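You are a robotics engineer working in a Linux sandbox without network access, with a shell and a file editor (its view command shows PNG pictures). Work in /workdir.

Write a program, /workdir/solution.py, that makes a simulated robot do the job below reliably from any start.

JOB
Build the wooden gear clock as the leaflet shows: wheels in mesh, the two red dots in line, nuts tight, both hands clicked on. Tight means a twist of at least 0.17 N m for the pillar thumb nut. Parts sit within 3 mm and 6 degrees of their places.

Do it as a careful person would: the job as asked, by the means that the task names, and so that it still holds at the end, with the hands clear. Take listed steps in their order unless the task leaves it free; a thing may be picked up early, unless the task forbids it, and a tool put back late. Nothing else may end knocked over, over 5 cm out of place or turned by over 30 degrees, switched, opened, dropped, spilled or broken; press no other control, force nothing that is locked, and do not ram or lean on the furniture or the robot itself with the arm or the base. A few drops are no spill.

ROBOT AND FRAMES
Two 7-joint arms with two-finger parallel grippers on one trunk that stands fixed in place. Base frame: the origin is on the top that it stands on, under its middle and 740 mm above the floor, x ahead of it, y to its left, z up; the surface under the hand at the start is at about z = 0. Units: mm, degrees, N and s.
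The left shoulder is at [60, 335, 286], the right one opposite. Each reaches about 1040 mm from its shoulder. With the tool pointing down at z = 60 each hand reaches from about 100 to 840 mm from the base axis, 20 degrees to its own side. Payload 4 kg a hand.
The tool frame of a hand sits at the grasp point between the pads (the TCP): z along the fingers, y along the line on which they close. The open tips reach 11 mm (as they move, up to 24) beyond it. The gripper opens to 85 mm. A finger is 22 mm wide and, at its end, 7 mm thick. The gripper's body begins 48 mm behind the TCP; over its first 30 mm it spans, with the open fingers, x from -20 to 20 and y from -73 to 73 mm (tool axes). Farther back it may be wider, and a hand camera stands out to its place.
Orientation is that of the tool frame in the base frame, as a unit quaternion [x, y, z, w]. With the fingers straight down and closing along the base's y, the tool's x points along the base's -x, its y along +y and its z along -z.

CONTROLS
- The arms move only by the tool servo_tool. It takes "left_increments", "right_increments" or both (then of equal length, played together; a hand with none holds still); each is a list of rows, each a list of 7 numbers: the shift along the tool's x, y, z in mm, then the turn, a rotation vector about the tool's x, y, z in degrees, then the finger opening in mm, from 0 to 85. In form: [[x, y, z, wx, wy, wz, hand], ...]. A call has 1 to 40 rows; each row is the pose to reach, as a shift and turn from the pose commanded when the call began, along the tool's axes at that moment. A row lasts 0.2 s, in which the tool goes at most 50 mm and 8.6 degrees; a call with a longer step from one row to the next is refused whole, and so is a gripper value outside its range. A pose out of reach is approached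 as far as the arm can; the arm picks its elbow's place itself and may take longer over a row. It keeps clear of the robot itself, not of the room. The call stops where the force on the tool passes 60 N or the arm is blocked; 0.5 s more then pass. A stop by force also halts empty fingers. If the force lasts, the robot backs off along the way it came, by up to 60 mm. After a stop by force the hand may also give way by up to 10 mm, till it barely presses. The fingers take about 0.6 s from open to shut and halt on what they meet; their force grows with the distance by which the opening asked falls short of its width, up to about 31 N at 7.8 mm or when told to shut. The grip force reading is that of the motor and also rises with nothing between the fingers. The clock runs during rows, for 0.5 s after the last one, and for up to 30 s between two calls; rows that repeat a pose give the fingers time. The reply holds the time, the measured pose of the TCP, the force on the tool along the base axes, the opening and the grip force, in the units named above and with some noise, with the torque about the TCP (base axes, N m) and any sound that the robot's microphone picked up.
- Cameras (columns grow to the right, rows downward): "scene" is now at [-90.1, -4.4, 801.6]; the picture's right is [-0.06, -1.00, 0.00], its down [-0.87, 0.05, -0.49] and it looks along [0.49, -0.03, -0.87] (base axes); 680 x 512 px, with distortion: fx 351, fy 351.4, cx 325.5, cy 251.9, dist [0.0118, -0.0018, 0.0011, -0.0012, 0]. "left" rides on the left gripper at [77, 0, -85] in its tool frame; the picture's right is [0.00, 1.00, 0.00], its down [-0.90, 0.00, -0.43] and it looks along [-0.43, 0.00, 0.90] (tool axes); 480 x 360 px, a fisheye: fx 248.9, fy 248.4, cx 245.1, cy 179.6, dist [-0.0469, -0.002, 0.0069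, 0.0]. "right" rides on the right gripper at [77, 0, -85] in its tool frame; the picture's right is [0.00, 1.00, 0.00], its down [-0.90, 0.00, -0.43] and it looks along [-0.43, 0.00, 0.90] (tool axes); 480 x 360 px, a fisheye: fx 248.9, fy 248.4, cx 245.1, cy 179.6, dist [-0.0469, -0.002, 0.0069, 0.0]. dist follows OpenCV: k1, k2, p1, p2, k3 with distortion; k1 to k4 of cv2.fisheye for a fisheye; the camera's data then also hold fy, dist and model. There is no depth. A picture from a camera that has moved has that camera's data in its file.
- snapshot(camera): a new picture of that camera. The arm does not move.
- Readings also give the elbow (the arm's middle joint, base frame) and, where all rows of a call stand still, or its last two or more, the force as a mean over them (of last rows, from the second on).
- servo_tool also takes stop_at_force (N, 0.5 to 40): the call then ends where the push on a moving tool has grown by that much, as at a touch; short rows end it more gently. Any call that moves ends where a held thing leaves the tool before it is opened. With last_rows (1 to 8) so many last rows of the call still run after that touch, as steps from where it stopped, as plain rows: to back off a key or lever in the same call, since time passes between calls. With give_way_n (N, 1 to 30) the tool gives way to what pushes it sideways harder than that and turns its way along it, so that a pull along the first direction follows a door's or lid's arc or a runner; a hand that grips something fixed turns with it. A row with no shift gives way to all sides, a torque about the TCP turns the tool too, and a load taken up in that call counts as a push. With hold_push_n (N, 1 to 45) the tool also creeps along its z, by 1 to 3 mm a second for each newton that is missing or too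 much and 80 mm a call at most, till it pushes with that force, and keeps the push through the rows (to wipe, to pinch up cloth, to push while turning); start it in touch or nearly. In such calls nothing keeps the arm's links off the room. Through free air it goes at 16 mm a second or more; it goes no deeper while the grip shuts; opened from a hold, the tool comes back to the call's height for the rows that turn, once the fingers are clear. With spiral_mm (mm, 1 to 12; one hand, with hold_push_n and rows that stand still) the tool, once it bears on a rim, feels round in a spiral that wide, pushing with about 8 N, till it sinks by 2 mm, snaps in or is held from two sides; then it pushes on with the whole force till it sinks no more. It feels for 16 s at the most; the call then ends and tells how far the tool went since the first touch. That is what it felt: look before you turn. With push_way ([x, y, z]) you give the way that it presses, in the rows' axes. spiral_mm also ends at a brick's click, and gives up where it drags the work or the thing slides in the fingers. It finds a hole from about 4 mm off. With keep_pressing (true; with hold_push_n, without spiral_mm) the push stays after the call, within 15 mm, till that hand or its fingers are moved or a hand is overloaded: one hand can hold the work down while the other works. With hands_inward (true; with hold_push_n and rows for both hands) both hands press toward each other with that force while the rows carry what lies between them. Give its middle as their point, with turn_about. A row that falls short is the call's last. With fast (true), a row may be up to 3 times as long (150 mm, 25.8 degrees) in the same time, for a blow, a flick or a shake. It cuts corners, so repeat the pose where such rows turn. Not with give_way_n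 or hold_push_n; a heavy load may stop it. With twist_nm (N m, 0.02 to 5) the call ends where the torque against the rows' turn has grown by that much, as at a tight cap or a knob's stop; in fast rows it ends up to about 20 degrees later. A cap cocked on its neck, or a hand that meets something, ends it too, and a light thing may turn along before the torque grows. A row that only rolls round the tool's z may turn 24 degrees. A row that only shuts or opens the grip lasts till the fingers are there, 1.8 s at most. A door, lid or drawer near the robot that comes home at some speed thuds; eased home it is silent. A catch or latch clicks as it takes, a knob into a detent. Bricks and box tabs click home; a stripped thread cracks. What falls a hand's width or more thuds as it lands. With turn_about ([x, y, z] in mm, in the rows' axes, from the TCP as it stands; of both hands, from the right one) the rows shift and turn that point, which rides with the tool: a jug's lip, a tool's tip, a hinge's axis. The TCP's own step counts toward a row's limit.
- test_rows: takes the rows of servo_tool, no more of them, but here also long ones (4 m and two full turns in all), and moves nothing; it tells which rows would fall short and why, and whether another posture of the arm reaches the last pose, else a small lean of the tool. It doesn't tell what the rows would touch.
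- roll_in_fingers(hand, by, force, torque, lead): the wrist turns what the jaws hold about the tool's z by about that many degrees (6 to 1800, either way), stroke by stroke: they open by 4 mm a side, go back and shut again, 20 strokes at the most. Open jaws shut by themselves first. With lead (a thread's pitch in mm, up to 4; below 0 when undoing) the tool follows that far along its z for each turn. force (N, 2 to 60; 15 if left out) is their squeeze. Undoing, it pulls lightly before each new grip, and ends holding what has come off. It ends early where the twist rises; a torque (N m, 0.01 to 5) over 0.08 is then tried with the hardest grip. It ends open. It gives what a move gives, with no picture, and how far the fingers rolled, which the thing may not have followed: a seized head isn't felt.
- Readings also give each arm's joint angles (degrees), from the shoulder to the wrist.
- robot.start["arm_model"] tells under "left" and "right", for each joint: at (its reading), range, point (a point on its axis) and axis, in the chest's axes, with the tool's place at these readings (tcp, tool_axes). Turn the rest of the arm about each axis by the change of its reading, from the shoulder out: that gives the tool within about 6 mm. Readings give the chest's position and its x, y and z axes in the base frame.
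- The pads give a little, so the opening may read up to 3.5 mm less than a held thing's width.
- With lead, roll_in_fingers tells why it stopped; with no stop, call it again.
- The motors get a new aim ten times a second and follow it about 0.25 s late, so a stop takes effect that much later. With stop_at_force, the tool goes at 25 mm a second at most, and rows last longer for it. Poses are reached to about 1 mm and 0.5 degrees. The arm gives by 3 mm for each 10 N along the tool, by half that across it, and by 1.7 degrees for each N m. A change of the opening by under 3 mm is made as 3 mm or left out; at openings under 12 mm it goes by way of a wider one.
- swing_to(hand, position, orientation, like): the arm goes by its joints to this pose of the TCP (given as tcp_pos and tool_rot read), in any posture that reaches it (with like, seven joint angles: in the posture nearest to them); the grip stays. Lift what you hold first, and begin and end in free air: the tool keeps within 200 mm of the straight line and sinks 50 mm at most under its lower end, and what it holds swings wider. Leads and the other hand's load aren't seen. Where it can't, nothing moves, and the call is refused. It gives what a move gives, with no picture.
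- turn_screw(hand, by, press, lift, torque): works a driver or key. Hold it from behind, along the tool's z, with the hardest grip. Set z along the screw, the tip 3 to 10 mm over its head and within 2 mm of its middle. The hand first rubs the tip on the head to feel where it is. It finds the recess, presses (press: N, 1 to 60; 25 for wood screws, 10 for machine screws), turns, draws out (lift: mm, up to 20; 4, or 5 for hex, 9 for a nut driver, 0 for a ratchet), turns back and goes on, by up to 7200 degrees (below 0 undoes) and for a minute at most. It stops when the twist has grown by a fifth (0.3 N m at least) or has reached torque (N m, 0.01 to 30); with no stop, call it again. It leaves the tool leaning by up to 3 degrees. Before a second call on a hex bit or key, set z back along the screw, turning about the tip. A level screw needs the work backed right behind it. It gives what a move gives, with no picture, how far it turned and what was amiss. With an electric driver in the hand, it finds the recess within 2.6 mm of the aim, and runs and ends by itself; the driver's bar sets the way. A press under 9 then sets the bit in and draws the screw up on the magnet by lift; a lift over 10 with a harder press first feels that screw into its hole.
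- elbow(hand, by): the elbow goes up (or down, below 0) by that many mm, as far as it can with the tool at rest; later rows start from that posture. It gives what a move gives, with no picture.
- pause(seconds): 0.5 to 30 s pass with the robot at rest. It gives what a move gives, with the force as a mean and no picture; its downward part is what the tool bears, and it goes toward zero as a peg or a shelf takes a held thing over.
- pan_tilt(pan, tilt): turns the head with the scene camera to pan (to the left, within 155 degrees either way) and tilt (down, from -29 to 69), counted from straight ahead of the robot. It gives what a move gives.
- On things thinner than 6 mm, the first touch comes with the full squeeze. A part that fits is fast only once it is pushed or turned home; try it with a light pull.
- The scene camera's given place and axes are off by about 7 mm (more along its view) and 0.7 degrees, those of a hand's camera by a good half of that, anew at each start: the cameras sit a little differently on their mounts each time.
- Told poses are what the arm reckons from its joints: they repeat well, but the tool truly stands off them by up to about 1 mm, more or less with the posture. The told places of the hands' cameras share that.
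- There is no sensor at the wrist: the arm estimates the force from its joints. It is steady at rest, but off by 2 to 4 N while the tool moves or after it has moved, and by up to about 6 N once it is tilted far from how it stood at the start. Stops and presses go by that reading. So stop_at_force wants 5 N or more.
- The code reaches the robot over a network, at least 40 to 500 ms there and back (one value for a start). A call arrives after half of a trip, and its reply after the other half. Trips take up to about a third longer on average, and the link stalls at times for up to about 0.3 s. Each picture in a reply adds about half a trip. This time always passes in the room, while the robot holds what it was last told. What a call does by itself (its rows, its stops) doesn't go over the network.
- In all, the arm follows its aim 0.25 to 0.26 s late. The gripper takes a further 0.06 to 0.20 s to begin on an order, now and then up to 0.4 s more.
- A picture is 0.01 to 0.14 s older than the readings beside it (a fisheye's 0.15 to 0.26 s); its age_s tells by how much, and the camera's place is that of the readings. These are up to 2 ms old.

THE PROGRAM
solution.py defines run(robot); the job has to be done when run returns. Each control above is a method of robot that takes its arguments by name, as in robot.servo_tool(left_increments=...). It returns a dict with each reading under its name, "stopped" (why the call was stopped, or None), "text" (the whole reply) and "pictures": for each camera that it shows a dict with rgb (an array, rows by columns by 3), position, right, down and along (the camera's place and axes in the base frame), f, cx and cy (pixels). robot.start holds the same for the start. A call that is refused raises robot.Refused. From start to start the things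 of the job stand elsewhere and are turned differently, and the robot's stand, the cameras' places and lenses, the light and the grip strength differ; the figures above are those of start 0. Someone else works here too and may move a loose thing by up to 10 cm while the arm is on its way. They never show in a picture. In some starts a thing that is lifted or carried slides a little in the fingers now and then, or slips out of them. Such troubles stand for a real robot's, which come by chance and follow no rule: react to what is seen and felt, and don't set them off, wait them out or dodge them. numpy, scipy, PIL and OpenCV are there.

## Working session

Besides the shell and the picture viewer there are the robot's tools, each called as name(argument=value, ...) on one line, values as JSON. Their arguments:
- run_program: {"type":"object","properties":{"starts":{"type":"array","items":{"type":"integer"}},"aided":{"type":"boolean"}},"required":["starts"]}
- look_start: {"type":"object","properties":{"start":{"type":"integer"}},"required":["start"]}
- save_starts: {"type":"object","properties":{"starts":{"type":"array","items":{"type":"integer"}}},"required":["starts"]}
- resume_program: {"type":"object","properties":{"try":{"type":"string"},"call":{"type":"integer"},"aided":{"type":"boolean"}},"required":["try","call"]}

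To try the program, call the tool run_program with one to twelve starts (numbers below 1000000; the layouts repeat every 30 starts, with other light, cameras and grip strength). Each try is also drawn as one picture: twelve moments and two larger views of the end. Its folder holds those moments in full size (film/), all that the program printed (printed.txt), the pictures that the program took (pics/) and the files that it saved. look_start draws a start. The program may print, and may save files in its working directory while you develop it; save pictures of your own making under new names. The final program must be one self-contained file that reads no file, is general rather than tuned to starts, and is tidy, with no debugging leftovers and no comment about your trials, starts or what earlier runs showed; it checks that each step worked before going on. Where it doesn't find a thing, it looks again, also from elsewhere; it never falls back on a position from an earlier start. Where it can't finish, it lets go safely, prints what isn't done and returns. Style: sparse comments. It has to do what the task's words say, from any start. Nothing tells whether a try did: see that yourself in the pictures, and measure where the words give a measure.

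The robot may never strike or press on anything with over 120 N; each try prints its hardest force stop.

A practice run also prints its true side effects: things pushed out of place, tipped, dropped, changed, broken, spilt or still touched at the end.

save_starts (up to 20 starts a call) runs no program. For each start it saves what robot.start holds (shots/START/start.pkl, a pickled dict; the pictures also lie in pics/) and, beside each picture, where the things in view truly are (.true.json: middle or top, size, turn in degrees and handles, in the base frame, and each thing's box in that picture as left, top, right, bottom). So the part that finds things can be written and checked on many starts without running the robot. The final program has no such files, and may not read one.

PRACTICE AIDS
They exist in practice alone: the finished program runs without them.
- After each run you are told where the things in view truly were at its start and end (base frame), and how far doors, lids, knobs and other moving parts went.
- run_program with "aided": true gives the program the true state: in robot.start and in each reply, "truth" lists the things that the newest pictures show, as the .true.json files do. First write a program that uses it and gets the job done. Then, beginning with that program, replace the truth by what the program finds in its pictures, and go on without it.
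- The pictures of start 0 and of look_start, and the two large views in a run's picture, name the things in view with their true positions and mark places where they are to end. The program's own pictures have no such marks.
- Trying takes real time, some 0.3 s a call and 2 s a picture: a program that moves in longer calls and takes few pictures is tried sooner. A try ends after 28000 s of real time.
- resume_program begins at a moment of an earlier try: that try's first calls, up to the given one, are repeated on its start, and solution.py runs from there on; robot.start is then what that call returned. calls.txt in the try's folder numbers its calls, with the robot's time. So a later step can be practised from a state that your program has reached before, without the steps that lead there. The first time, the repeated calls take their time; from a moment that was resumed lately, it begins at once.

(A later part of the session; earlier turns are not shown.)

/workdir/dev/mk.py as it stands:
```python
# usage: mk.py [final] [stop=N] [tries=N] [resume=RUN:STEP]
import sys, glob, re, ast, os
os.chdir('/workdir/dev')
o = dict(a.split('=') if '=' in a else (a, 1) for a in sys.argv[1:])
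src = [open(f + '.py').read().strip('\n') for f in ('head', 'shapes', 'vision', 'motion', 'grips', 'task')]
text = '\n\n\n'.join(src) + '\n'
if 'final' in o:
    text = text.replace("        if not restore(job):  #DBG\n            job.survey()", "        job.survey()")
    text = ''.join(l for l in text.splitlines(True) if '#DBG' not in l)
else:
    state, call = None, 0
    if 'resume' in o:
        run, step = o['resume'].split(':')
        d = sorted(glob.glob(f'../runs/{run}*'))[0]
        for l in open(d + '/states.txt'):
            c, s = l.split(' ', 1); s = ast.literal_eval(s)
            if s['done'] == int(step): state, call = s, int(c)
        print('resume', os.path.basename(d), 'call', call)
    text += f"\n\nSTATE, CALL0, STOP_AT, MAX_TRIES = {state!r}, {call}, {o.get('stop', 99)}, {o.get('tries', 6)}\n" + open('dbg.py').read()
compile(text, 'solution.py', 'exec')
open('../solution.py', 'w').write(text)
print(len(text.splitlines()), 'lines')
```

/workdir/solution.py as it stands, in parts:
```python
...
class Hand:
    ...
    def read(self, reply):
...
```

```bash
cd /workdir/dev; cat grips.py; cat dbg.py; cat off.py
```

```text
# ---------------------------------------------------------------- grips

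@dataclass
class Pose:
    pos: np.ndarray
    axes: np.ndarray
    yaw: float
    pitch: float


def box_points(low, high):
    size = max(5., np.max(high - low) / 6)
    ticks = [np.linspace(a, b, math.ceil((b - a) / size) + 1) for a, b in zip(low, high)]
    points = np.stack(np.meshgrid(*ticks), -1).reshape(-1, 3)
    return points[((points == low) | (points == high)).any(1)]


@lru_cache
def gripper_points(gap):
    camera = CAMERA_PLACE + [[-30, -20, -30], [20, 20, 12]]
    wrist = np.array([[-46., -46, -340], [50, 46, -160]])
    return np.vstack([box_points(*box) for box in (*gripper_boxes(gap), camera, wrist)])


def clearance(pose, gap, obstacles, backdrop):
    """The room between the hand and the parts, the boards and the leaflet that leans behind them."""
    local = gripper_points(round(gap))
    points = pose.pos + local @ pose.axes.T
    room = points[local[:, 2] < -12, 2].min() - 14
    if abs(pose.pitch) > 15:
        room = min(room, (backdrop + .55 * points[:, 2] - points[:, 0]).min())
    low = points[points[:, 2] < 110]
    return min([room] + [part.distance(low).min() for part in obstacles if len(low)])


def grips_on(part):
    """(cost, pose) for each way to take the part."""
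    width, lowest = part.shape.grip
    axis, tip = part.axes[:, 2], tip_reach(width)
    if part.shape is RING:
        ways = [(angle + side, part.point(heading(angle) * 92.35) - part.pos)
                for angle in np.arange(0., 360, 15) for side in (-90, 90)]
        ways, pitches = [(part.spin + yaw, off) for yaw, off in ways], (0, -10, 10)
    elif part.shape.period == 360:
        ways, pitches = [(part.spin, 0), (part.spin + 180, 0)], (0, -8, 8, -16)
    elif part.stands:
        ways = [(yaw, 0) for yaw in np.arange(0., 360, 7.5)]
        pitches = (0, -8, 8, -16, 16, -24, 24, -32, 32, -40, 40, -48)
    else:
        ways, pitches = [(bearing(axis), 0), (bearing(axis) + 180, 0)], range(-65, 45, 5)
    for yaw, off in ways:
        for pitch in pitches:
            axes = tool_axes(yaw, pitch)
            across, along = axes[:, 0], axes[:, 2]
            lean = math.degrees(math.asin(np.clip(across @ axis, -1, 1)))
            if along @ axis > .15:
                continue
            # The corner of the pads that is nearest to the foot goes down to `lowest`.
            corner = part.pos + off + axis * lowest
            if part.stands:
                sideways = 11 * max(0., 1 - abs(lean) / 25)
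                corner -= np.sign(lean) * sideways * (across - axis * (across @ axis))
            pos = corner + np.sign(lean) * 11 * across - tip * along
            if not part.stands:
                lift = unit(UP - axis * axis[2])
                floor = max(part.bottom + 2.5, part.middle[2] - 9)
                pos += lift * (floor - (pos + tip * along)[2] + 11 * abs(across[2])) / lift[2]
            askew = math.degrees(math.asin(np.clip(axes[:, 1] @ axis, -1, 1)))
            yield math.hypot(pitch, lean) + 2 * abs(askew), Pose(pos, axes, yaw, pitch)


def in_grip(part, pos, axes):
    """The part in the tool frame, once the pads have centred and squared it."""
    held = part.within(pos, axes)
    axis = held.axes[:, 2]
    held = held.moved(0, np.degrees(np.cross(axis, unit(axis * [1, 0, 1]))))
    sideways = math.copysign(92.35, held.pos[1]) if part.shape is RING else 0.
    return replace(held, pos=np.array([held.pos[0], sideways, held.pos[2]]))


def pose_for(held, goal, yaw, period=0.):
    """The tool pose, headed about `yaw`, that puts the held part at the goal; its spin counts modulo `period`."""
    axes = goal.axes @ held.axes.T
    exact = bearing(axes[:, 1]) - 90
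    yaw += wrap(exact - yaw, period) if period else 0.
    axes = turn(UP * (yaw - exact)) @ axes
    return Pose(goal.pos - axes @ held.pos, axes, yaw, math.degrees(math.atan2(-axes[2, 0], -axes[2, 2])))


def peek_place(pose, height):
    """From here the camera looks along the fingers, past anything that they hold, at where the pose would put them."""
    return at_height(pose.pos - pose.axes @ [65, 0, 70], height)


def clutter(part, pose, gap, picture):
    """How unlike the rest of the surface it looks where the finger tips come down."""
    floor = part.bottom
    tips = [[x, side * (gap / 2 + y), tip_reach(gap)] for x in range(-12, 13, 4) for y in (1, 5, 9) for side in (1, -1)]
    under = (pose.pos + tips @ pose.axes.T) * [1, 1, 0] + floor * UP
    around = at_height(part.middle, floor) + heading(np.arange(0., 360, 10)) * (part.shape.radius + 7)
    tones = []
    for points in (under, around):
        points = points[picture.shows(points, [part])]
        if len(points) < 5:
            return 0.
        tones.append(-np.diff(np.log(sample(picture.rgb, picture.project(points)) + 10)))
    return np.mean(np.linalg.norm(tones[0] - np.median(tones[1], axis=0), axis=1) > .16)


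# ---- development only
import base64, pickle, time, traceback
DBG = dict(call=CALL0, t=0., truth=[], n=0, t0=time.time())
NAMES = {'back plate': 'walnut back plate', 'arbor pin': 'brass arbor pin', 'thumb nut': 'pillar thumb nut',
         'short hand': 'short black pointer', 'long hand': 'long black pointer'}


def fmt(x):
    if isinstance(x, (float, np.floating)):
        return '%.2f' % x if abs(x) < 10 else '%.1f' % x
    if isinstance(x, (np.ndarray, list, tuple)):
        return '[' + ' '.join(fmt(v) for v in x) + ']'
    return str(x)


def log(*a):
    with open('log.txt', 'a') as f:
        f.write('%d %.0fs ' % (DBG['call'], DBG['t']) + ' '.join(fmt(x) for x in a) + '\n')


def err(part):
    name = NAMES.get(part.shape.name, part.shape.name)
    T = [t for t in DBG['truth'] if t['name'] == name]
    if not T:
        return ''
    mid = part.point([0, 0, 35]) if 'plate' in name else part.point([{'short hand': 17, 'long hand': 33}.get(part.shape.name, 0), 0, part.shape.height / 2])
    t = min(T, key=lambda t: np.linalg.norm(mid - t['centre']))
    return 'ERR' + fmt((mid - t['centre']).round(1)) + ' T%d' % t['tilt'] + (' S%.1f' % wrap(part.spin - t['yaw'] - 90, part.shape.period) if part.shape.period else '')


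def nut_truth(robot, hand):
    if not DBG['truth']:
        return ''
    robot.snapshot(camera=hand.side)
    return [(t['name'][:8], t['centre'], t['yaw'], t['tilt']) for t in DBG['truth'] if ('nut' in t['name'] and apart(t['centre'], hand.pos) < 30) or 'plate' in t['name']]


def tag_picture(p):
    p.call = DBG['call']
    DBG.setdefault('pics', {})[p.call] = dict(side=p.hand.side, tool=p.tool, truth=DBG['truth'])


def packed(p):
    return p and (p.shape.name, p.pos, p.axes, p.score)


def show(tag, p, parts, others=(), centre=None, prior=None):
    DBG.setdefault('cases', []).append(dict(tag=tag, call=p.call, mount=p.hand.mount.copy(), part=packed(parts[0]), prior=packed(prior), others=[packed(o) for o in others], built=[packed(b) for b in DBG['job'].built]))
    with open('cases.pkl', 'wb') as f:
        pickle.dump((DBG['pics'], DBG['cases']), f)
    c = p.project(parts[0].middle if centre is None else centre)
    r = 14 if centre is not None else max(14, parts[0].shape.radius, parts[0].shape.height / 2)
    half = float(np.clip(1.6 * r * p.pixels_per_mm(parts[0].middle), 35, 200))
    zoom = 160 / half
    M = np.array([[zoom, 0, zoom * (half - c[0])], [0, zoom, zoom * (half - c[1])]], float)
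    im = cv2.warpAffine((255 * (p.rgb / 255) ** .8).astype(np.uint8), M, (320, 320), flags=cv2.INTER_CUBIC)
    for q in parts:
        for u, v in p.project(p.trace(q, others)[0]) @ M[:, :2].T + M[:, 2]:
            if 0 <= u < 319 and 0 <= v < 319:
                im[int(v):int(v) + 2, int(u):int(u) + 2] = (0, 255, 255)
    im = np.ascontiguousarray(im[::-1, ::-1, ::-1])
    DBG['n'] += 1
    cv2.putText(im, '%d %s %.2f' % (DBG['call'], tag, parts[0].score), (4, 14), 0, .5, (0, 255, 255))
    DBG.setdefault('ims', []).append((DBG['call'], tag, cv2.imencode('.jpg', im)[1].tobytes()))
    with open('shown.pkl', 'wb') as f:
        pickle.dump(DBG['ims'], f)


class Spy:
    def __init__(self, robot):
        self.robot, self.start, self.Refused = robot, robot.start, robot.Refused
        DBG['truth'] = robot.start.get('truth', [])

    def __getattr__(self, name):
        def call(**kw):
            DBG['call'] += 1
            try:
                o = getattr(self.robot, name)(**kw)
            except self.Refused as e:
                log('REFUSED', name, e)
                raise
            DBG['t'] = o.get('time', DBG['t'])
            if name == 'snapshot':
                DBG['truth'] = o.get('truth', [])
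            if name == 'test_rows':
                if 'fall short' in o['text']:
                    log('   ~', o['text'][-170:].replace('\n', ' '))
            else:
                extra = [l for l in o['text'].splitlines() if l.startswith('heard') or 'short' in l[:60] or (l.startswith('stopped') and 'stop_at_force' not in kw)]
                if extra:
                    log('   !', name, ' | '.join(extra)[:260])
            return o
        return call


SHAPES = {s.name: s for s in (PLATE, CANNON, PIN, PINION, MINUTE_WHEEL, HOUR_WHEEL, PILLAR, RING, NUT, SHORT_HAND, LONG_HAND)}


def checkpoint(job):
    pack = lambda p: (p.shape.name, p.pos.tolist(), p.axes.tolist(), float(p.score))
    state = dict(plate=pack(job.plate), levels={k: float(v) for k, v in job.levels.items()}, done=len(SEATS) - len(job.todo), built=[pack(p) for p in job.built],
                 loose=[pack(p) for p in job.loose], mounts=[h.mount.tolist() for h in job.hands], parked=[h.parked for h in job.hands], hand=job.hands.index(job.hand))
    with open('states.txt', 'a') as f:
        f.write('%d %r\n' % (DBG['call'], state))
    log('== step', state['done'], job.todo[0].shape.name, 'real %.0f' % (time.time() - DBG['t0']))
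    if state['done'] >= STOP_AT:
        raise Trouble('dev stop')


def restore(job):
    DBG['job'] = job
    if not STATE:
        return False
    unpack = lambda p: Part(SHAPES[p[0]], np.array(p[1]), np.array(p[2]), p[3])
    job.plate, job.levels, job.todo = unpack(STATE['plate']), STATE['levels'], SEATS[STATE['done']:]
    job.built, job.loose = [unpack(p) for p in STATE['built']], [unpack(p) for p in STATE['loose']]
    for h, m, k in zip(job.hands, STATE['mounts'], STATE['parked']):
        h.mount, h.parked = np.array(m), k
    job.hand = job.hands[STATE.get('hand', int(STATE['parked'][0]))]
    return True
# offline helpers on top of the solution's modules
import glob, json, os, pickle, types, sys
os.environ.setdefault('OMP_NUM_THREADS','1')
for _m in ('head','shapes','vision','motion','grips','task'): exec(compile(open(f'/workdir/dev/{_m}.py').read(),_m,'exec'))
STATE,CALL0,STOP_AT,MAX_TRIES=None,0,99,6
exec(open('/workdir/dev/dbg.py').read())
def tag_picture(p): pass
def show(*a,**k): pass
def log(*a): print(' '.join(fmt(x) for x in a))
from tl import load, save, grid, gam
class FH:
    def __init__(s, side): s.side = side; s.mount = np.zeros(6)
CT = np.array([[0, 1, 0], [-.9026, 0, -.4305], [-.4305, 0, .9026]]).T
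def pic(f, hand, gap=85.):
    d = load(f); u,_,vt=np.linalg.svd(np.array([d['right'],d['down'],d['along']]).T); A = u@vt @ CT.T
    hand.pos, hand.axes, hand.gap = d['position'] - A @ CAMERA_PLACE, A, gap
    p = Picture(d, hand); p.name = f.split('/')[-1][:-4]; return p
def rundir(run): return sorted(glob.glob(f'/workdir/runs/{run}*'))[0]
def pics(run, hand, a=1, b=9999, gap=85.):
    fs=sorted(glob.glob(f'{rundir(run)}/pics/*_{hand.side}.png'), key=lambda f: int(f.split('/')[-1].split('_')[0]))
    return [pic(f, hand, gap) for f in fs if a<=int(f.split('/')[-1].split('_')[0])<=b]
def unpack(p): return p and Part(SHAPES[p[0]],np.array(p[1]),np.array(p[2]),p[3])
class Run:
    def __init__(s,run):
        s.dir=rundir(run); s.name=os.path.basename(s.dir); s.meta,s.cases=pickle.load(open(s.dir+'/cases.pkl','rb'))
        for c in s.cases:
            c['part'],c['prior']=unpack(c['part']),unpack(c['prior']); c['built']=[unpack(b) for b in c['built']]; c['others']=[unpack(o) for o in c['others']]
            c['others']=[replace(o,shape=joined(c['built'])) if o.shape is PLATE else o for o in c['others']]
        fs=sorted(glob.glob(s.dir+'/pics/*.png'),key=lambda f:int(f.split('/')[-1].split('_')[0])); ks=sorted(s.meta); s.files={}
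        J=[(f,np.array(json.load(open(f[:-4]+'.json'))['position'])) for f in fs]; i=0
        for k in ks:
            m=s.meta[k]; e=m['tool'][0]+m['tool'][1]@CAMERA_PLACE
            d=[np.linalg.norm(j[1]-e) for j in J[i:i+14]]
            n=next((n for n,x in enumerate(d) if x<4),int(np.argmin(d)))
            if d[n]>4: print('loose match',k,d[n])
            s.files[k]=J[i+n][0]; i+=n+1
        s.mounts={s.meta[c['call']]['side']:c['mount'] for c in s.cases}
    def pic(s,call):
        m=s.meta[call]; h=FH(m['side']); h.mount=s.mounts.get(h.side,np.zeros(6)).copy(); h.pos,h.axes,h.gap=m['tool']
        p=Picture(load(s.files[call]),h); p.call=call; DBG['truth']=m['truth']; return p
def overlay(p, parts, centre=None, half=40, zoom=4, others=(), g=.8, draw=True, text=''):
    c = p.project(parts[0].middle if centre is None else centre) if half else np.array([240, 180])
    hx, hy = (half, half) if half else (240, 180)
    M = np.array([[zoom, 0, zoom * (hx - c[0])], [0, zoom, zoom * (hy - c[1])]], float)
    im = cv2.warpAffine(gam(p.rgb, g), M, (int(2 * hx * zoom), int(2 * hy * zoom)), flags=cv2.INTER_CUBIC)
    for q in parts if draw else []:
        pts = p.trace(q, [o for o in list(parts) + list(others) if o is not q])[0]
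        for u, v in p.project(pts) @ M[:, :2].T + M[:, 2]:
            if 0 <= v < im.shape[0] - 1 and 0 <= u < im.shape[1] - 1: im[int(round(v)), int(round(u))] = (0, 255, 255)
            if zoom >= 3: cv2.circle(im, (int(round(u)), int(round(v))), 1, (0, 255, 255), -1)
    im=np.ascontiguousarray(im[::-1, ::-1]); cv2.putText(im,text,(4,14),0,.5,(255,255,0)); return im
def fake_job(start=0):
    st=pickle.load(open(f'/workdir/shots/{start}/start.pkl','rb')); st.setdefault('stopped',None); st.setdefault('text','')
    job=Job(types.SimpleNamespace(start=st))
    for h in job.hands:
        h.pos,h.axes=np.array([330.,h.sign*470,360]),tool_axes(h.sign*90); h.aim=h.pos,h.axes; h.joints=[h.sign*25,5,0,95,0,80,115]
    return job
np.set_printoptions(precision=2, suppress=True, linewidth=170)
```

```bash
cd /workdir/dev; sed -n 1,330p task.py
```

```text
# ---------------------------------------------------------------- the job

@dataclass(eq=False)
class Seat(Part):
    """A part where it belongs, in the frame of the plate."""
    depth: float = 0.   # how far it slides from the first touch to its seat; 0 for a mere rest
    period: float = 0.  # the turn after which it fits again; 0 if it fits anyhow
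    mate: Shape = None  # the pinion that it has to mesh with


def seat_of(shape, spot, z, spin=0., **traits):
    return Seat(shape, at_height(spot, z), turn(UP * spin), **traits)


CENTRE = np.zeros(3)
SEATS = [seat_of(CANNON, CENTRE, 33, depth=34),
         seat_of(PIN, HOLE, 23, depth=8),
         seat_of(MINUTE_WHEEL, HOLE, 33, depth=25.5, period=360 / 30, mate=CANNON),
         seat_of(HOUR_WHEEL, CENTRE, 42, depth=43, period=360 / 32, mate=PINION),
         *[seat_of(PILLAR, stud, 31, depth=38.5) for stud in STUDS],
         seat_of(RING, CENTRE, 55, depth=14.5, period=360),
         *[seat_of(NUT, stud, 66.5, depth=3.1) for stud in STUDS],
         seat_of(SHORT_HAND, CENTRE, 72, 55, depth=5, period=360),
         seat_of(LONG_HAND, CENTRE, 80, -60, depth=5, period=360)]
BAYS = (15., 255.)
TIGHT = .25
SPARE = 10.
ATTEMPTS = 6


@dataclass
class Plan:
    cost: float
    part: Part
    pose: Pose
    target: Seat


def overlap(a, b):
    twins = a.shape is b.shape and apart(a.middle, b.middle) < 1.5 * a.shape.radius
    return twins or a.holds(b.middle) or b.holds(a.middle)


def carrying_height(held):
    return max(SAFE_HEIGHT, 100 + math.hypot(held.pos[0], held.pos[2]))


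class Job:
    def __init__(self, robot):
        self.robot = robot
        self.hands = Hand(robot, 'left'), Hand(robot, 'right')
        self.hand = self.hands[0]
        self.plate = None
        self.levels = {}
        self.todo = list(SEATS)
        self.built = []
        self.loose = []
        self.last_seen = None
        self.failed_grips = []
        self.way_back = None

    @property
    def clock(self):
        """The plate with all that has been put on it."""
        return replace(self.plate, shape=joined(self.built))

    def goal(self, seat):
        return seat.carried(self.plate.pos, self.plate.axes)

    def others(self, part):
        near = [other for other in self.loose if apart(other.pos, part.pos) < 180 and other.score > .3]
        return [self.clock] + [other for other in near if other is not part and not overlap(other, part)]

    def use(self, hand):
        """Makes way for this hand, and takes heights as its arm reckons them."""
        self.hand = hand
        self.hands[hand is self.hands[0]].park()
        if hand.side in self.levels:
            self.plate = replace(self.plate, pos=at_height(self.plate.pos, self.levels[hand.side]))

    # ------------------------------------------------------------ finding things

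    def sweep(self, hand, x=300., distance=310., ys=(430, 290, 150, 10, -130)):
        self.use(hand)
        pictures = []
        for y in ys:
            with suppress(OutOfReach):
                pictures.append(hand.view(np.array([x, hand.sign * y, 20.]), distance, 0, hand.sign * 90))
        return pictures

    def find_plate(self, pictures):
        hand = self.hand
        for x in (300., 200., 400., None):
            found = standing(joined(self.built), pictures, [hand.load] if hand.held else []) if pictures else []
            log('plate?', [(p.pos, p.spin, p.score) for p in found[:2]])  #DBG
            if found and max(p.score for p in found) > SURE:
                plate = max(found, key=lambda p: p.score)
                level = self.levels.get(hand.side, plate.pos[2])
                self.plate = upright(PLATE, at_height(plate.pos, level), plate.spin)
                return
            pictures = self.sweep(hand, x, ys=(150, 10, -130)) if x else ()
        raise Trouble('the back plate is not to be seen')

    def track_plate(self, picture, others=(), spot=None):
        """Fits the whole clock to the picture, and then the edges round the spot; False if it is not there."""
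        clock, pictures = self.clock, [picture]
        clock = refine(slide(clock, pictures, 6, 1, others), pictures, (3, 3, 0, 0, 0, 2), others, reaches=(5, 3, 2, 1.5))
        log('   plate', clock.pos - self.plate.pos, wrap(clock.spin - self.plate.spin), clock.score, err(clock))  #DBG
        if clock.score < SURE:
            return False
        if spot is not None:
            near = replace(clock, shape=around(clock.shape, spot))
            near = refine(near, pictures, (.7, .7, 0, 0, 0, 0), others, reaches=(2, 1.5))
            log('   near', near.pos - clock.pos, near.score); show('seat', picture, [near], others, near.point(at_height(spot, 50)))  #DBG
            clock = near if near.score > .3 else clock
        self.plate = replace(clock, shape=PLATE)
        return True

    def calibrate(self, hand):
        """Sweeps this side of the table and learns how the camera sits on the hand."""
        for _ in range(3):
            pictures = self.sweep(hand)
            for picture in pictures:
                hand.mount = np.zeros(6)
                if seat_camera(picture) > .65:
                    break
            self.find_plate(pictures)
            top = self.plate.point(PLATE_TOP * UP)
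            views = [hand.view(top, 215, 12, bearing(top - hand.shoulder) + hand.sign * way, lean)
                     for way, lean in ((130, 0), (220, 0), (130, 10), (45, -20))]
            views += nearest_views(pictures, top, 2)
            plate = refine(self.plate, views, [5, 5, 5, .3, .3, 3], reaches=(7, 5, 3, 2, 1.5, 1.5), mount_slack=MOUNT_SLACK)
            log('calibrated', hand.side, hand.mount, plate.pos, plate.spin, plate.tilt, [match(plate, [view])[0] for view in views], err(plate))  #DBG
            if all(match(plate, [view])[0] > SURE for view in views):
                self.plate = upright(PLATE, plate.pos, plate.spin)
                self.levels[hand.side] = plate.pos[2]
                return pictures
        raise Trouble(f'the {hand.side} camera does not agree with the arm')

    def lacking(self, shape, least=0.):
        return sum(seat.shape is shape for seat in self.todo) - sum(p.shape is shape and p.score > least for p in self.loose)

    def take_stock(self, sweeps, shapes):
        """Adds what the pictures show of these shapes to the loose parts; gives the less likely finds."""
        found = list(self.loose)
        for search in (standing, fallen):
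            others = [self.clock] + [part for part in self.loose if part.score > .45]
            for shape in shapes:
                if search is standing or self.lacking(shape, .45) > 0:
                    found += [part for pictures in sweeps if pictures for part in search(shape, pictures, others)]
            self.loose, spare = [], []
            for part in sorted(found, key=lambda p: -p.score):
                if part.score > .25 and not any(overlap(part, other) for other in [self.clock, *self.loose]):
                    (self.loose if self.lacking(part.shape) > 0 else spare).append(part)
        for part in [p for p in self.loose + spare[:3] if p.shape in shapes]: log('   stock' if part in self.loose else '   spare', part.shape.name, part.middle, part.tilt, part.score, err(part))  #DBG
        return spare

    def survey(self):
        for hand in self.hands:
            hand.park()
        sweeps = [self.calibrate(hand) for hand in self.hands]
        self.take_stock(sweeps, list(dict.fromkeys(seat.shape for seat in self.todo)))

    def guesses(self, shape):
        """Places where a part of this shape may be, looking further and further for it."""
        def known():
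            return sorted((part for part in self.loose if part.shape is shape), key=lambda part: -part.score)

        def seen_in(pictures):
            spare = self.take_stock([pictures], [shape])
            return known() + [part for part in spare if part.shape is shape][:1]

        yield from known()
        spot = at_height(self.plate.pos if self.last_seen is None else self.last_seen, 20)
        hands = sorted(self.hands, key=lambda hand: apart(spot, hand.shoulder) - 200 * (hand is self.hand))
        self.use(hands[0])
        with suppress(OutOfReach):
            yield from seen_in([hands[0].view(spot, 250, slant) for slant in (-5, 22)])
        for x, distance, ys in ((300., 310., (430, 290, 150, 10)), (170., 230., (520, 410, 300, 190, 80, -30)),
                                (400., 230., (520, 410, 300, 190, 80, -30))):
            for hand in hands:
                yield from seen_in(self.sweep(hand, x, distance, ys))

    def inspect(self, hand, guess):
        """The best fit of the part in two close pictures of where it is thought to be, and the first of them."""
        self.use(hand)
        shape, others = guess.shape, self.others(guess)
        distance, slants = (260, (4, 18)) if shape is RING else (180, (-3, 27))
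        pictures = [hand.view(guess.middle, distance, slant) for slant in slants]
        fits = [level_or_leaning(guess, pictures, others)]
        if shape.tint and (fits[0].score < PLAIN or not guess.stands):
            fits.append(lying(shape, pictures, guess.middle, pictures[0].eye, others))
        if max(fit.score for fit in fits) < PLAIN:
            about = [level_or_leaning(fit, pictures, others) for fit in standing(shape, pictures, others)[:3]]
            about += fallen(shape, pictures, others + [fit for fit in fits + about if fit.score > SURE])
            fits += [fit for fit in about if not overlap(fit, self.clock)]
        part = max(fits, key=lambda fit: fit.score)
        log('inspected', hand.side, part.shape.name, part.pos, part.tilt, part.spin, part.score, [f.score for f in fits], err(part))  #DBG
        for picture in pictures: show('inspect', picture, [part], others, prior=guess)  #DBG
        return part, pictures[0]

    def find(self, seat):
        """A close look at a part for this seat, with the hand that is best placed to take it."""
        for guess in self.guesses(seat.shape):
            for _ in range(3):
                hand = min(self.hands, key=lambda hand: self.effort(hand, guess, seat))
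                self.loose = [other for other in self.loose if not (other.shape is seat.shape and overlap(other, guess))]
                try:
                    part, picture = self.inspect(hand, guess)
                except OutOfReach:
                    break
                if max(part.score, guess.score) > SURE:
                    self.last_seen = (part if part.score > SURE else guess).middle
                if part.score < .3:
                    break
                if apart(part.middle, guess.middle) < 25 and part.stands == guess.stands:
                    if part.score < SURE:
                        break
                    return part, picture
                guess = part
        raise Trouble('it is not to be seen')

    # ------------------------------------------------------------ planning

    def room(self, pose, width, parts):
        return clearance(pose, width + SPARE, parts, self.plate.pos[0] + 170)

    def rests(self, shape):
        """Flat places between the studs where a part can be set down and gripped anew."""
        if shape is RING:
            return []
        radius, z = (92.5, RING_TOP) if any(part.shape is RING for part in self.built) else (80, PLATE_TOP)
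        period = 360 if shape.period == 360 else 0
        return [seat_of(shape, heading(bay) * radius, z, bay + side, period=period)
                for bay in BAYS for side in ((90, -90) if period else (0,))]

    def turnings(self, part):
        """Rests for the lying part, turned so that it can be stood up from there."""
        rests, options = self.rests(part.shape), []
        for rest, angle in product(rests, range(0, 360, 30)):
            laid = part.moved(rest.pos - at_height(part.middle, part.bottom), UP * angle)
            laid = Seat(part.shape, laid.pos, laid.axes, period=360)
            options += [(plan.cost, laid) for hand in self.hands for plan in self.grips(hand, self.goal(laid), rests)]
        return [laid for _, laid in sorted(options, key=lambda option: option[0])[:8]]

    def placings(self, hand, held, seat):
        """Tool poses that seat the held part, those that need little turning first."""
        goal = self.goal(seat)
        others = self.others(goal)
        for swing in [0] if seat.period == 360 else sorted(range(-180, 180, 15), key=abs):
            pose = pose_for(held, goal, hand.yaw + swing, seat.period)
            if pose.pitch > (25 if seat.depth else 62) or pose.pitch < (-25 if seat.depth else -68):
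                return
            pose.yaw = hand.turned_for(pose.pos, pose.yaw)
            places = pose.pos, peek_place(pose, carrying_height(held))
            if all(hand.reaches(place, pose.yaw + play, pose.pitch) for place in places for play in (-8, 8)):
                if self.room(pose, seat.shape.grip[0], others) > (2 if seat.depth else 6):
                    yield pose

    def grips(self, hand, part, targets, picture=None):
        """The best plan, or with a picture the best few, by which this hand takes the part to one of the targets."""
        width, others, plans = part.shape.grip[0], self.others(part), []
        ways = [(cost, twin, pose) for twin in either_way_up(part) for cost, pose in grips_on(twin)]
        for cost, twin, pose in sorted(ways, key=lambda way: way[0]):
            if len(plans) >= (40 if picture else 1):
                break
            pose.yaw = hand.turned_for(pose.pos, pose.yaw)
            if not all(hand.reaches(pose.pos + UP * lift, pose.yaw, pose.pitch) for lift in (0, 50)):
                continue
            room, held = self.room(pose, width, others), in_grip(twin, pose.pos, pose.axes)
            target = room > 1 and next((target for target in targets if any(self.placings(hand, held, target))), None)
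            if not target:
                continue
            cost += abs(pose.yaw - hand.yaw) / 25 + 3 * max(0., 5 - room) + .4 * max(0., pose.pitch)
            cost += sum(40 for side, yaw in self.failed_grips if side == hand.side and abs(wrap(yaw - pose.yaw, 180)) < 25)
            if picture:
                cost += 40 * clutter(twin, pose, width + SPARE, picture)
                cost += 8 * (not hand.reaches(peek_place(pose, SAFE_HEIGHT), pose.yaw, pose.pitch))
            plans.append(Plan(cost, twin, pose, target))
        return sorted(plans, key=lambda plan: plan.cost)

    def plans(self, hand, part, seat, picture=None):
        """Ways to the seat, or else to a rest from which that is easier."""
        for stage in range(0 if part.stands else 1, 2 if part.stands else 3):
            targets = [seat] if stage == 0 else self.rests(part.shape) if stage == 1 else self.turnings(part)
            if plans := self.grips(hand, part, targets, picture):
                return [replace(plan, cost=plan.cost + 120 * stage) for plan in plans]
        return []

    def effort(self, hand, part, seat):
        plans = self.plans(hand, part, seat)
        refusals = sum(side == hand.side for side, _ in self.failed_grips)
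        return (plans[0].cost if plans else 500) + apart(part.pos, hand.shoulder) / 12 + 30 * refusals

    # ------------------------------------------------------------ taking and setting down

    def take(self, part, seat, picture):
        """Grips and lifts the part; gives the seat or rest that it is to go to."""
        hand, width = self.hand, part.shape.grip[0]
        for plan in self.plans(hand, part, seat, picture):
            pose = plan.pose
            if hand.can_travel(pose.pos, pose.yaw, pose.pitch, SAFE_HEIGHT):
                break
        else:
            self.loose.append(part)
            self.failed_grips += [(hand.side, 0.), (hand.side, 90.)]
            raise Trouble(f'the {hand.side} hand cannot get at it')
        log('grip', hand.side, plan.cost, pose.pos, pose.yaw, pose.pitch, 'to seat' if plan.target is seat else 'to rest T%.0f' % plan.target.tilt)  #DBG
        part, others, pictures = plan.part, self.others(part), []
        peek, hover = peek_place(pose, SAFE_HEIGHT), pose.pos + 35 * UP
        can_peek = hand.reaches(peek, pose.yaw, pose.pitch) and hand.can_travel(peek, pose.yaw, pose.pitch, SAFE_HEIGHT)
        for place in (peek, hover) if can_peek else (hover,):
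            hand.travel(place, pose.yaw, pose.pitch, SAFE_HEIGHT, gap=width + SPARE)
            pictures.append(hand.look())
        seen = slide(part, pictures, 2, 1, others, np.eye(3)[:2 + can_peek])
        seen = rated(refine(seen, pictures, (2, 2, 2 if can_peek else .3, 0, 0, 1), others), pictures, others)
        log('hover', seen.pos - part.pos, seen.score, err(seen)); [show('hover', p, [seen], others, prior=part) for p in pictures]  #DBG
        if rated(seen, pictures[-1:], others).score < .28:
            raise Trouble('it is no longer where it was')
        pose.pos = pose.pos + seen.pos - part.pos
        hand.line(pose.pos, pose.axes, step=4, stop_at_force=8)
        self.failed_grips.append((hand.side, pose.yaw))
        if hand.stopped and hand.pos[2] > pose.pos[2] + 4:
            raise Trouble('the fingers came down on something')
        hand.set_gap(max(0., width - 9))
        log('closed', hand.gap, hand.pos - pose.pos, hand.force)  #DBG
        if abs(hand.gap - width) > 3.5:
            raise Trouble('the fingers did not close on it')
        self.failed_grips.pop()
        hand.held, hand.held_gap, self.way_back = in_grip(seen, hand.pos, hand.axes), hand.gap, pose
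```

```bash
cd /workdir/dev; sed -n 330,620p task.py
```

```text
        hand.held, hand.held_gap, self.way_back = in_grip(seen, hand.pos, hand.axes), hand.gap, pose
        hand.shift(UP * 25, step=5)
        return plan.target

    def check_grip(self, picture):
        """Follows how the held part is spun, and makes sure that it has not slid between the pads."""
        hand, pictures = self.hand, [picture]
        part = spun(hand.load, pictures) if 0 < hand.held.shape.period < 360 else hand.load
        offsets = np.arange(-12, 12.1, .5)
        scores = np.max([match(core(part), pictures, np.outer(offsets, hand.axes[:, 0]) + side * hand.axes[:, 1], .6)
                         for side in (-.7, 0, .7)], axis=0)
        wide = part.shape.radius > 40
        fit = refine(part, pictures, (.05 + wide / 2, .05 + wide / 2, .05, wide, wide, 3), frame=hand.axes, reaches=(4, 3, 2, 1.5))
        log('in hand', hand.held.pos, (fit.pos - part.pos) @ hand.axes, turn_vector(fit.axes @ part.axes.T) @ hand.axes, fit.score, '| best', offsets[scores.argmax()], scores.max(), scores[abs(offsets) <= 1.5].max(), err(fit)); show('held', picture, [fit], prior=part)  #DBG
        if fit.score < SURE if wide else scores.max() > max(.28, 1.5 * scores[abs(offsets) <= 1.5].max()):
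            raise Trouble('it has slid in the fingers')
        hand.held = fit.within(hand.pos, hand.axes)

    def carry(self, seat):
        """Brings the held part just over its seat or rest, with a look at the plate on the way; gives the pose there."""
        hand = self.hand
        for _ in range(3):
            height = carrying_height(hand.held)
            for pose in self.placings(hand, hand.held, seat):
                if all(hand.can_travel(p, pose.yaw, pose.pitch, height) for p in (peek_place(pose, height), pose.pos)):
                    break
            else:
                self.failed_grips.append((hand.side, self.way_back.yaw))
                raise OutOfReach('it cannot be seated as it lies in the fingers')
            hand.travel(peek_place(pose, height), pose.yaw, pose.pitch, height)
            picture = hand.look()
            if seat.depth:
                self.check_grip(picture)
            if not self.track_plate(picture, [hand.load], seat.pos if seat.depth and seat.shape is not RING else None):
                self.find_plate([picture])
                continue
            pose = pose_for(hand.held, self.goal(seat), pose.yaw, seat.period)
            if not hand.reaches(pose.pos, pose.yaw, pose.pitch):
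                continue
            over = pose.pos + UP * (seat.depth + 4 if seat.depth else 14)
            hand.line(at_height(over, max(over[2], height)), pose.axes)
            hand.line(over, pose.axes, step=10)
            if not seat.depth:
                return pose
            picture, plate = hand.look(), self.plate
            self.check_grip(picture)
            if self.track_plate(picture, [hand.load]) and apart(plate.pos, self.plate.pos) < 3:
                self.plate = self.plate if seat.shape is RING else plate
                return pose_for(hand.held, self.goal(seat), pose.yaw, seat.period)
        raise Trouble('its seat cannot be made out')

    def insert(self, seat):
        """Lowers the held part onto its seat, and stirs it home where it catches."""
        def rise():
            log('   rise', hand.load.pos - goal.pos, hand.force, bool(hand.stopped))  #DBG
            return hand.load.pos[2] - goal.pos[2]

        hand, pose = self.hand, self.carry(seat)
        goal = self.goal(seat)
        hand.line(pose.pos + UP * (seat.depth + 3), pose.axes, step=5)
        hand.line(pose.pos - UP * 2.5, step=1.3, stop_at_force=6)
        for radius in (1.2, 1.9, 2.6, 3.3):
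            if (height := rise()) < 1.2:
                return
            hand.stir(pose, 1.2 if height < seat.depth - 4 else radius, goal.pos, seat.period / 2 if seat.mate else 0)
        if rise() > seat.depth - 1.5:
            raise Trouble('it does not go onto its seat')

    def set_down(self, rest):
        hand, pose = self.hand, self.carry(rest)
        hand.line(pose.pos - 8 * UP, step=1.2, stop_at_force=5)
        log('set down', hand.load.pos - self.goal(rest).pos, hand.force, bool(hand.stopped), pose.yaw, pose.pitch)  #DBG
        goal = self.goal(rest)
        self.loose.append(Part(goal.shape, goal.pos, goal.axes, 1.))
        self.last_seen = goal.middle
        self.let_go()

    def let_go(self):
        """Opens the fingers a little and draws them up."""
        hand = self.hand
        if hand.opening < hand.gap + 3:
            hand.set_gap(min(85., hand.gap + SPARE))
        if hand.pos[2] < SAFE_HEIGHT + 8:
            hand.line(at_height(hand.aim[0], SAFE_HEIGHT + 12), step=12)

    def put_away(self):
        """Empties the hand: onto a rest, or else back where the part was taken from."""
        hand = self.hand
        for rest in self.rests(hand.held.shape) if hand.held else ():
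            with suppress(Trouble):
                if hand.held and any(self.placings(hand, hand.held, rest)):
                    return self.set_down(rest)
        with suppress(Trouble):
            if hand.held:
                pose = self.way_back
                hand.travel(pose.pos + 20 * UP, pose.yaw, pose.pitch, carrying_height(hand.held))
                hand.line(pose.pos - 6 * UP, step=1.5, stop_at_force=6)
                self.loose.append(replace(hand.load, score=1.))
        self.last_seen = hand.pos
        self.let_go()

    def bring(self, seat):
        """Puts a part onto the seat, by way of a rest where it has to be gripped anew."""
        for _ in range(4):
            part, picture = self.find(seat)
            try:
                target = self.take(part, seat, picture)
                if target is seat:
                    self.forget_sounds()
                    self.insert(seat)
                    self.last_seen = self.goal(seat).pos
                    return self.let_go()
                self.set_down(target)
            except Trouble as trouble:  #DBG
                log('   oops', trouble)  #DBG
                self.put_away()  #DBG
                raise  #DBG
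            except Trouble:
                self.put_away()
                raise
        raise Trouble('no grip on it suits its seat')

    # ------------------------------------------------------------ checking and fastening

    def seated(self, seat):
        """The part as a picture shows it on its seat, or None."""
        goal, hand, shape = self.goal(seat), self.hand, seat.shape
        picture = hand.view(goal.middle, *((240, 12) if shape is RING else (150, 30)))
        if not self.track_plate(picture, [goal]):
            self.find_plate([picture])
            picture = hand.view(self.goal(seat).middle, *((240, 12) if shape is RING else (150, 30)))
            self.track_plate(picture, [self.goal(seat)])
        goal, pictures = self.goal(seat), [picture]
        part = Part(shape, goal.pos + UP * seat.depth / 2, goal.axes)
        part = replace(slide(core(part), pictures, seat.depth / 2 + 7, .5, ways=UP[None]), shape=shape)
        if shape.period and shape not in POINTERS:
            part = spun(part, pictures)
        lean = 2 * (shape.radius > 40)
        part = rated(refine(part, pictures, (.3, .3, 2, lean, lean, 2)), pictures)
        log('seated?', part.pos - goal.pos, part.tilt, wrap(part.spin - goal.spin), part.score, err(part)); show('seated', picture, [part])  #DBG
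        return part if part.score > .33 else None

    def is_home(self, part, seat):
        goal = self.goal(seat)
        turned = seat.period == 360 and abs(wrap(part.spin - goal.spin)) > 6
        return part.pos[2] < goal.pos[2] + 3 and part.tilt < 3 and not turned

    def set_mesh(self, seat):
        """Chooses the wheel's turn so that its teeth drop between those of the pinion."""
        below = next(part for part in self.built if part.shape.drums is seat.mate.drums)
        for _ in range(3):
            pictures = [self.hand.view(self.goal(below).middle, 160, 8)]
            if self.track_plate(pictures[0]):
                break
            self.find_plate(pictures)
        pinion = refine(slide(core(self.goal(below)), pictures, 2, 1), pictures, (2, 2, 0, 0, 0, 0))
        pinion = refine(spun(replace(pinion, shape=seat.mate), pictures), pictures, (.3, .3, 0, 0, 0, 3))
        log('mate', pinion.spin, pinion.score); show('mate', pictures[0], [pinion])  #DBG
        toward = bearing(seat.pos - below.pos)
        phase = (toward + self.plate.spin - pinion.spin) / seat.mate.period
        seat.axes = turn(UP * (toward + 180 - (.5 - phase) * seat.period))

    def reach_down(self, pos, gap):
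        """Brings an upright hand to where its camera looks down on `pos`."""
        for hand in sorted(self.hands, key=lambda hand: hand is not self.hand):
            for way in (180, 150, 210, 120, 240):
                yaw = bearing(pos - hand.shoulder) + hand.sign * way
                peek = peek_place(Pose(pos, tool_axes(yaw), yaw, 0), SAFE_HEIGHT + 10)
                if hand.reaches(pos, yaw, 0) and hand.reaches(peek, yaw, 0):
                    self.use(hand)
                    return hand.travel(peek, yaw, 0, SAFE_HEIGHT, gap=gap)
        raise OutOfReach('neither hand can get over it')

    def screw_down(self, seat, nut):
        width = NUT.grip[0]
        self.reach_down(nut.pos + UP * (2.5 + tip_reach(width)), width + SPARE)
        hand = self.hand
        pictures = [hand.look()]
        nut = rated(refine(slide(nut, pictures, 4, 1), pictures, (2, 2, 0, 0, 0, 0)), pictures)
        log('nut', nut.pos, nut.score, err(nut)); show('nut', pictures[0], [nut])  #DBG
        if nut.score < .25:
            raise Trouble('it is no longer where it was')
        pos = at_height(nut.pos, min(nut.pos[2], self.goal(seat).pos[2]) + 2.5 + tip_reach(width))
        hand.line(at_height(pos, SAFE_HEIGHT))
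        hand.line(pos, step=4, stop_at_force=8)
        turns = min(7.5, nut.pos[2] - self.plate.pos[2] - RING_TOP + 2.5)
        while turns > 0:
            hand.take_over(self.robot.roll_in_fingers(hand=hand.side, by=540, force=15, torque=TIGHT, lead=1.))
            hand.opening, turns = hand.gap, turns - 1.5
            log('rolled', hand.pos - pos, hand.gap, hand.stopped, nut_truth(self.robot, hand))  #DBG
            if hand.stopped:
                break
        tight = 'twist' in (hand.stopped or '')
        hand.set_gap(width + SPARE)
        self.let_go()
        nut = self.seated(seat)
        if not (tight and nut and nut.pos[2] - self.plate.pos[2] < RING_TOP + 1.8):
            raise Trouble('it has not screwed down tight')

    @property
    def clicked(self):
        return any(hand.clicked for hand in self.hands)

    def forget_sounds(self):
        for hand in self.hands:
            hand.sounds.clear()

    def click_on(self, seat, part):
        """Presses on the hub with the finger tips, harder and harder, until it snaps."""
        gap = 2 * seat.shape.rims[1][0] + 2.5
        top = part.pos[2] + seat.shape.height + tip_reach(gap)
        self.reach_down(at_height(part.pos, top), gap)
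        hand = self.hand
        if not self.track_plate(hand.look(), [part]):
            raise Trouble('the clock is no longer where it was')
        pos = at_height(self.goal(seat).pos, top)
        hand.line(pos + 14 * UP)
        hand.line(pos + 3 * UP, step=3, stop_at_force=8)
        for force in (14, 24, 38):
            hand.shift(-UP * (6 + .35 * force), step=1, stop_at_force=force)
            log('pressed', force, hand.pos - pos, hand.force, bool(hand.stopped), hand.sounds)  #DBG
            hand.line(at_height(hand.aim[0], top + 2))
            if self.clicked:
                break
        self.let_go()
        if not self.clicked:
            raise Trouble('it has not clicked on')

    # ------------------------------------------------------------ the steps

    def attempt(self, seat):
        part = None
        if self.last_seen is not None and apart(self.last_seen, self.goal(seat).pos) < 50:
            part = self.seated(seat)
        if not (part and self.is_home(part, seat)):
            self.loose += [part] if part else []
            if seat.mate:
                self.set_mesh(seat)
            self.bring(seat)
            part = self.seated(seat)
        if not part:
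            raise Trouble('it has not stayed on its seat')
        if not self.is_home(part, seat):
            raise Trouble('it has not gone home')
        if seat.shape is NUT:
            self.screw_down(seat, part)
        elif seat.shape in POINTERS and not self.clicked:
            self.click_on(seat, part)
        z = RING_TOP if seat.shape is NUT else seat.pos[2] - (seat.shape in POINTERS)
        self.built.append(upright(seat.shape, at_height(seat.pos, z), part.spin - self.plate.spin))

    def build(self):
        while self.todo:
            seat, self.failed_grips, self.last_seen = self.todo[0], [], None
            self.forget_sounds()
            checkpoint(self)  #DBG
            for attempt in range(1, ATTEMPTS + 1):
                try:
                    self.attempt(seat)
                    break
                except Trouble as trouble:
                    log('TROUBLE', seat.shape.name, trouble)  #DBG
                    if attempt == MAX_TRIES: attempt = ATTEMPTS  #DBG
                    if attempt == ATTEMPTS:
                        raise Trouble(f'{seat.shape.name}: {trouble}') from None
            log('DONE', seat.shape.name)  #DBG
            self.todo.pop(0)


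def run(robot):
    robot = Spy(robot)  #DBG
    job = Job(robot)
    try:
        if not restore(job):  #DBG
            job.survey()
        job.build()
    except (Trouble, robot.Refused) as trouble:
        print(f'Stopped. {trouble}.')
    for move_clear in (job.put_away, *[hand.park for hand in job.hands]):
        try:
            move_clear()
        except (Trouble, robot.Refused) as trouble:
            print(f'Could not move clear: {trouble}.')
    if job.todo:
        print('Not fitted:', ', '.join(seat.shape.name for seat in job.todo) + '.')
    else:
        print('The clock is built.')
```

```bash
cd /workdir/dev; cat > lint.py <<'EOF'
# crude undefined-name / unused-definition check
import ast, sys, builtins, re, collections
src=open(sys.argv[1] if len(sys.argv)>1 else '../solution.py').read()
tree=ast.parse(src)
import symtable
top=symtable.symtable(src,'s','exec')
defined={s.get_name() for s in top.get_symbols() if s.is_assigned() or s.is_imported() or s.is_namespace()}|set(dir(builtins))
def walk(t):
    for s in t.get_symbols():
        if s.is_global() and s.is_referenced() and s.get_name() not in defined: print('UNDEFINED',s.get_name(),'in',t.get_name())
        if t.get_type()=='function' and s.is_local() and s.is_assigned() and not s.is_referenced() and not s.get_name().startswith('_') and not s.is_parameter():
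            if not any(s.get_name() in [x.get_name() for x in c.get_symbols() if x.is_free()] for c in t.get_children()): print('unused local',s.get_name(),'in',t.get_name())
        if t.get_type()=='function' and s.is_parameter() and not s.is_referenced() and s.get_name() not in('self','.0'):
            if not any(s.get_name() in [x.get_name() for x in c.get_symbols() if x.is_free()] for c in t.get_children()): print('unused param',s.get_name(),'in',t.get_name())
    for c in t.get_children(): walk(c)
walk(top)
words=collections.Counter(re.findall(r'[A-Za-z_]\w*',src))
for n in ast.walk(tree):
    if isinstance(n,(ast.FunctionDef,ast.ClassDef)) and words[n.name]<2: print('unused def',n.name)
for s in top.get_symbols():
    if (s.is_assigned() or s.is_imported()) and words[s.get_name()]<2: print('unused name',s.get_name())
attrs={n.attr for n in ast.walk(tree) if isinstance(n,ast.Attribute) and isinstance(n.value,ast.Name) and n.value.id in('self','hand','job','picture','part','seat','pose','plan','shape')}
known={n.name for n in ast.walk(tree) if isinstance(n,ast.FunctionDef)}|{n.attr for n in ast.walk(tree) if isinstance(n,ast.Attribute) and isinstance(n.ctx,ast.Store)}|{n.target.id for n in ast.walk(tree) if isinstance(n,ast.AnnAssign)}
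print('unknown attrs',attrs-known)
print('max line',max(len(l) for l in src.splitlines()))
EOF
python3 mk.py final; python3 lint.py; python3 mk.py; ls ../runs | tail -20; cat ../layouts.txt | head -30
```

```text
1549 lines
unused local ends in spokes
unused local x in joined
unused local y in joined
unused local z in joined
unused local gap in grey
unused local now in misses
unused local plain in standing
unused local slack in lying
unused local start in rows
unused local axes in rows
unused local attempt in travel
unused local size in box_points
unused local low in clearance
unused param gap in clutter
unused param part in others
unused local others in take_stock
unused local distance in inspect
unused local radius in rests
unused local z in rests
unused local period in rests
unused def run
unused def __post_init__
unused name run
unknown attrs set()
max line 131
1703 lines
012_start0
013_start0
014_start0
015_start1
015_start15
015_start20
015_start25
015_start4
015_start5
016_start13
016_start24
017_start30
017_start34
018_start31
018_start33
018_start35
018_start40
018_start50
018_start60
019_start35
--- 0 [427.9, 168.2, 304.4] [415.7, -196.1, 322.5] [-3.6, 60.5] [0.1, 0.0, 285.8]
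    walnut back plate [304.0, 41.0, 35.0] [224.0, 224.0, 70.0] -94.0 0 [0.0, 70.0]
    brass arbor pin [290.0, 259.0, 30.0] [18.0, 18.0, 36.0] 39.0 0 [12.0, 48.0]
    cannon pinion [392.0, 240.0, 44.0] [35.0, 34.0, 52.0] -91.0 0 [18.0, 70.0]
    minute wheel [282.0, 352.0, 30.0] [95.0, 95.0, 20.0] -91.0 0 [20.0, 40.0]
    hour wheel [404.0, 349.0, 38.0] [101.0, 101.0, 35.0] -91.0 0 [20.0, 55.0]
    chapter ring [403.0, -225.0, 23.0] [210.0, 210.0, 6.0] -90.0 0 [20.0, 26.0]
    ring pillar [221.0, -156.0, 24.0] [17.0, 17.0, 24.0] 38.0 0 [12.0, 36.0]
    ring pillar [248.0, -205.0, 27.0] [17.0, 17.0, 24.0] -90.0 0 [15.0, 39.0]
    ring pillar [248.0, -285.0, 27.0] [17.0, 17.0, 24.0] -90.0 0 [15.0, 39.0]
    pillar thumb nut [265.0, -170.0, 18.0] [22.0, 22.0, 11.0] 178.0 0 [12.0, 23.0]
    pillar thumb nut [248.0, -245.0, 21.0] [22.0, 22.0, 11.0] -90.0 0 [15.0, 26.0]
    pillar thumb nut [237.0, -373.0, 6.0] [22.0, 22.0, 11.0] 92.0 0 [0.0, 11.0]
    short black pointer [388.0, -199.0, 23.0] [31.0, 82.0, 6.0] -90.0 0 [20.0, 26.0]
    long black pointer [404.0, -251.0, 23.0] [21.0, 106.0, 6.0] -90.0 0 [20.0, 26.0]
    gear clock leaflet [593.0, 129.0, 133.0] [420.0, 193.0, 265.0] -88.0 0 [0.0, 265.0]
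    chapter ring board [363.0, -225.0, 12.0] [240.0, 290.0, 24.0] -90.0 0 [0.0, 24.0]
--- 1 [449.3, 98.9, 278.2] [459.3, -290.4, 292.8] [-3.0, 60.6] [0.0, -0.0, 286.0]
    walnut back plate [319.0, -16.0, 35.0] [224.0, 224.0, 70.0] -95.0 0 [0.0, 70.0]
    brass arbor pin [245.0, 248.0, 30.0] [18.0, 18.0, 36.0] -62.0 0 [12.0, 48.0]
    cannon pinion [389.0, 191.0, 44.0] [35.0, 34.0, 52.0] -98.0 0 [18.0, 70.0]
    minute wheel [294.0, 317.0, 30.0] [95.0, 95.0, 20.0] -98.0 0 [20.0, 40.0]
    hour wheel [415.0, 299.0, 38.0] [101.0, 101.0, 35.0] -98.0 0 [20.0, 55.0]
    chapter ring [403.0, -275.0, 23.0] [210.0, 210.0, 6.0] -90.0 0 [20.0, 26.0]
    ring pillar [248.0, -175.0, 27.0] [17.0, 17.0, 24.0] -90.0 0 [15.0, 39.0]
    ring pillar [248.0, -255.0, 27.0] [17.0, 17.0, 24.0] -90.0 0 [15.0, 39.0]
    ring pillar [248.0, -335.0, 27.0] [17.0, 17.0, 24.0] -90.0 0 [15.0, 39.0]
    pillar thumb nut [248.0, -215.0, 21.0] [22.0, 22.0, 11.0] -90.0 0 [15.0, 26.0]
    pillar thumb nut [248.0, -295.0, 21.0] [22.0, 22.0, 11.0] -90.0 0 [15.0, 26.0]
    pillar thumb nut [221.0, -409.0, 10.0] [22.0, 22.0, 11.0] 176.0 90 [-4.0, 25.0]
```

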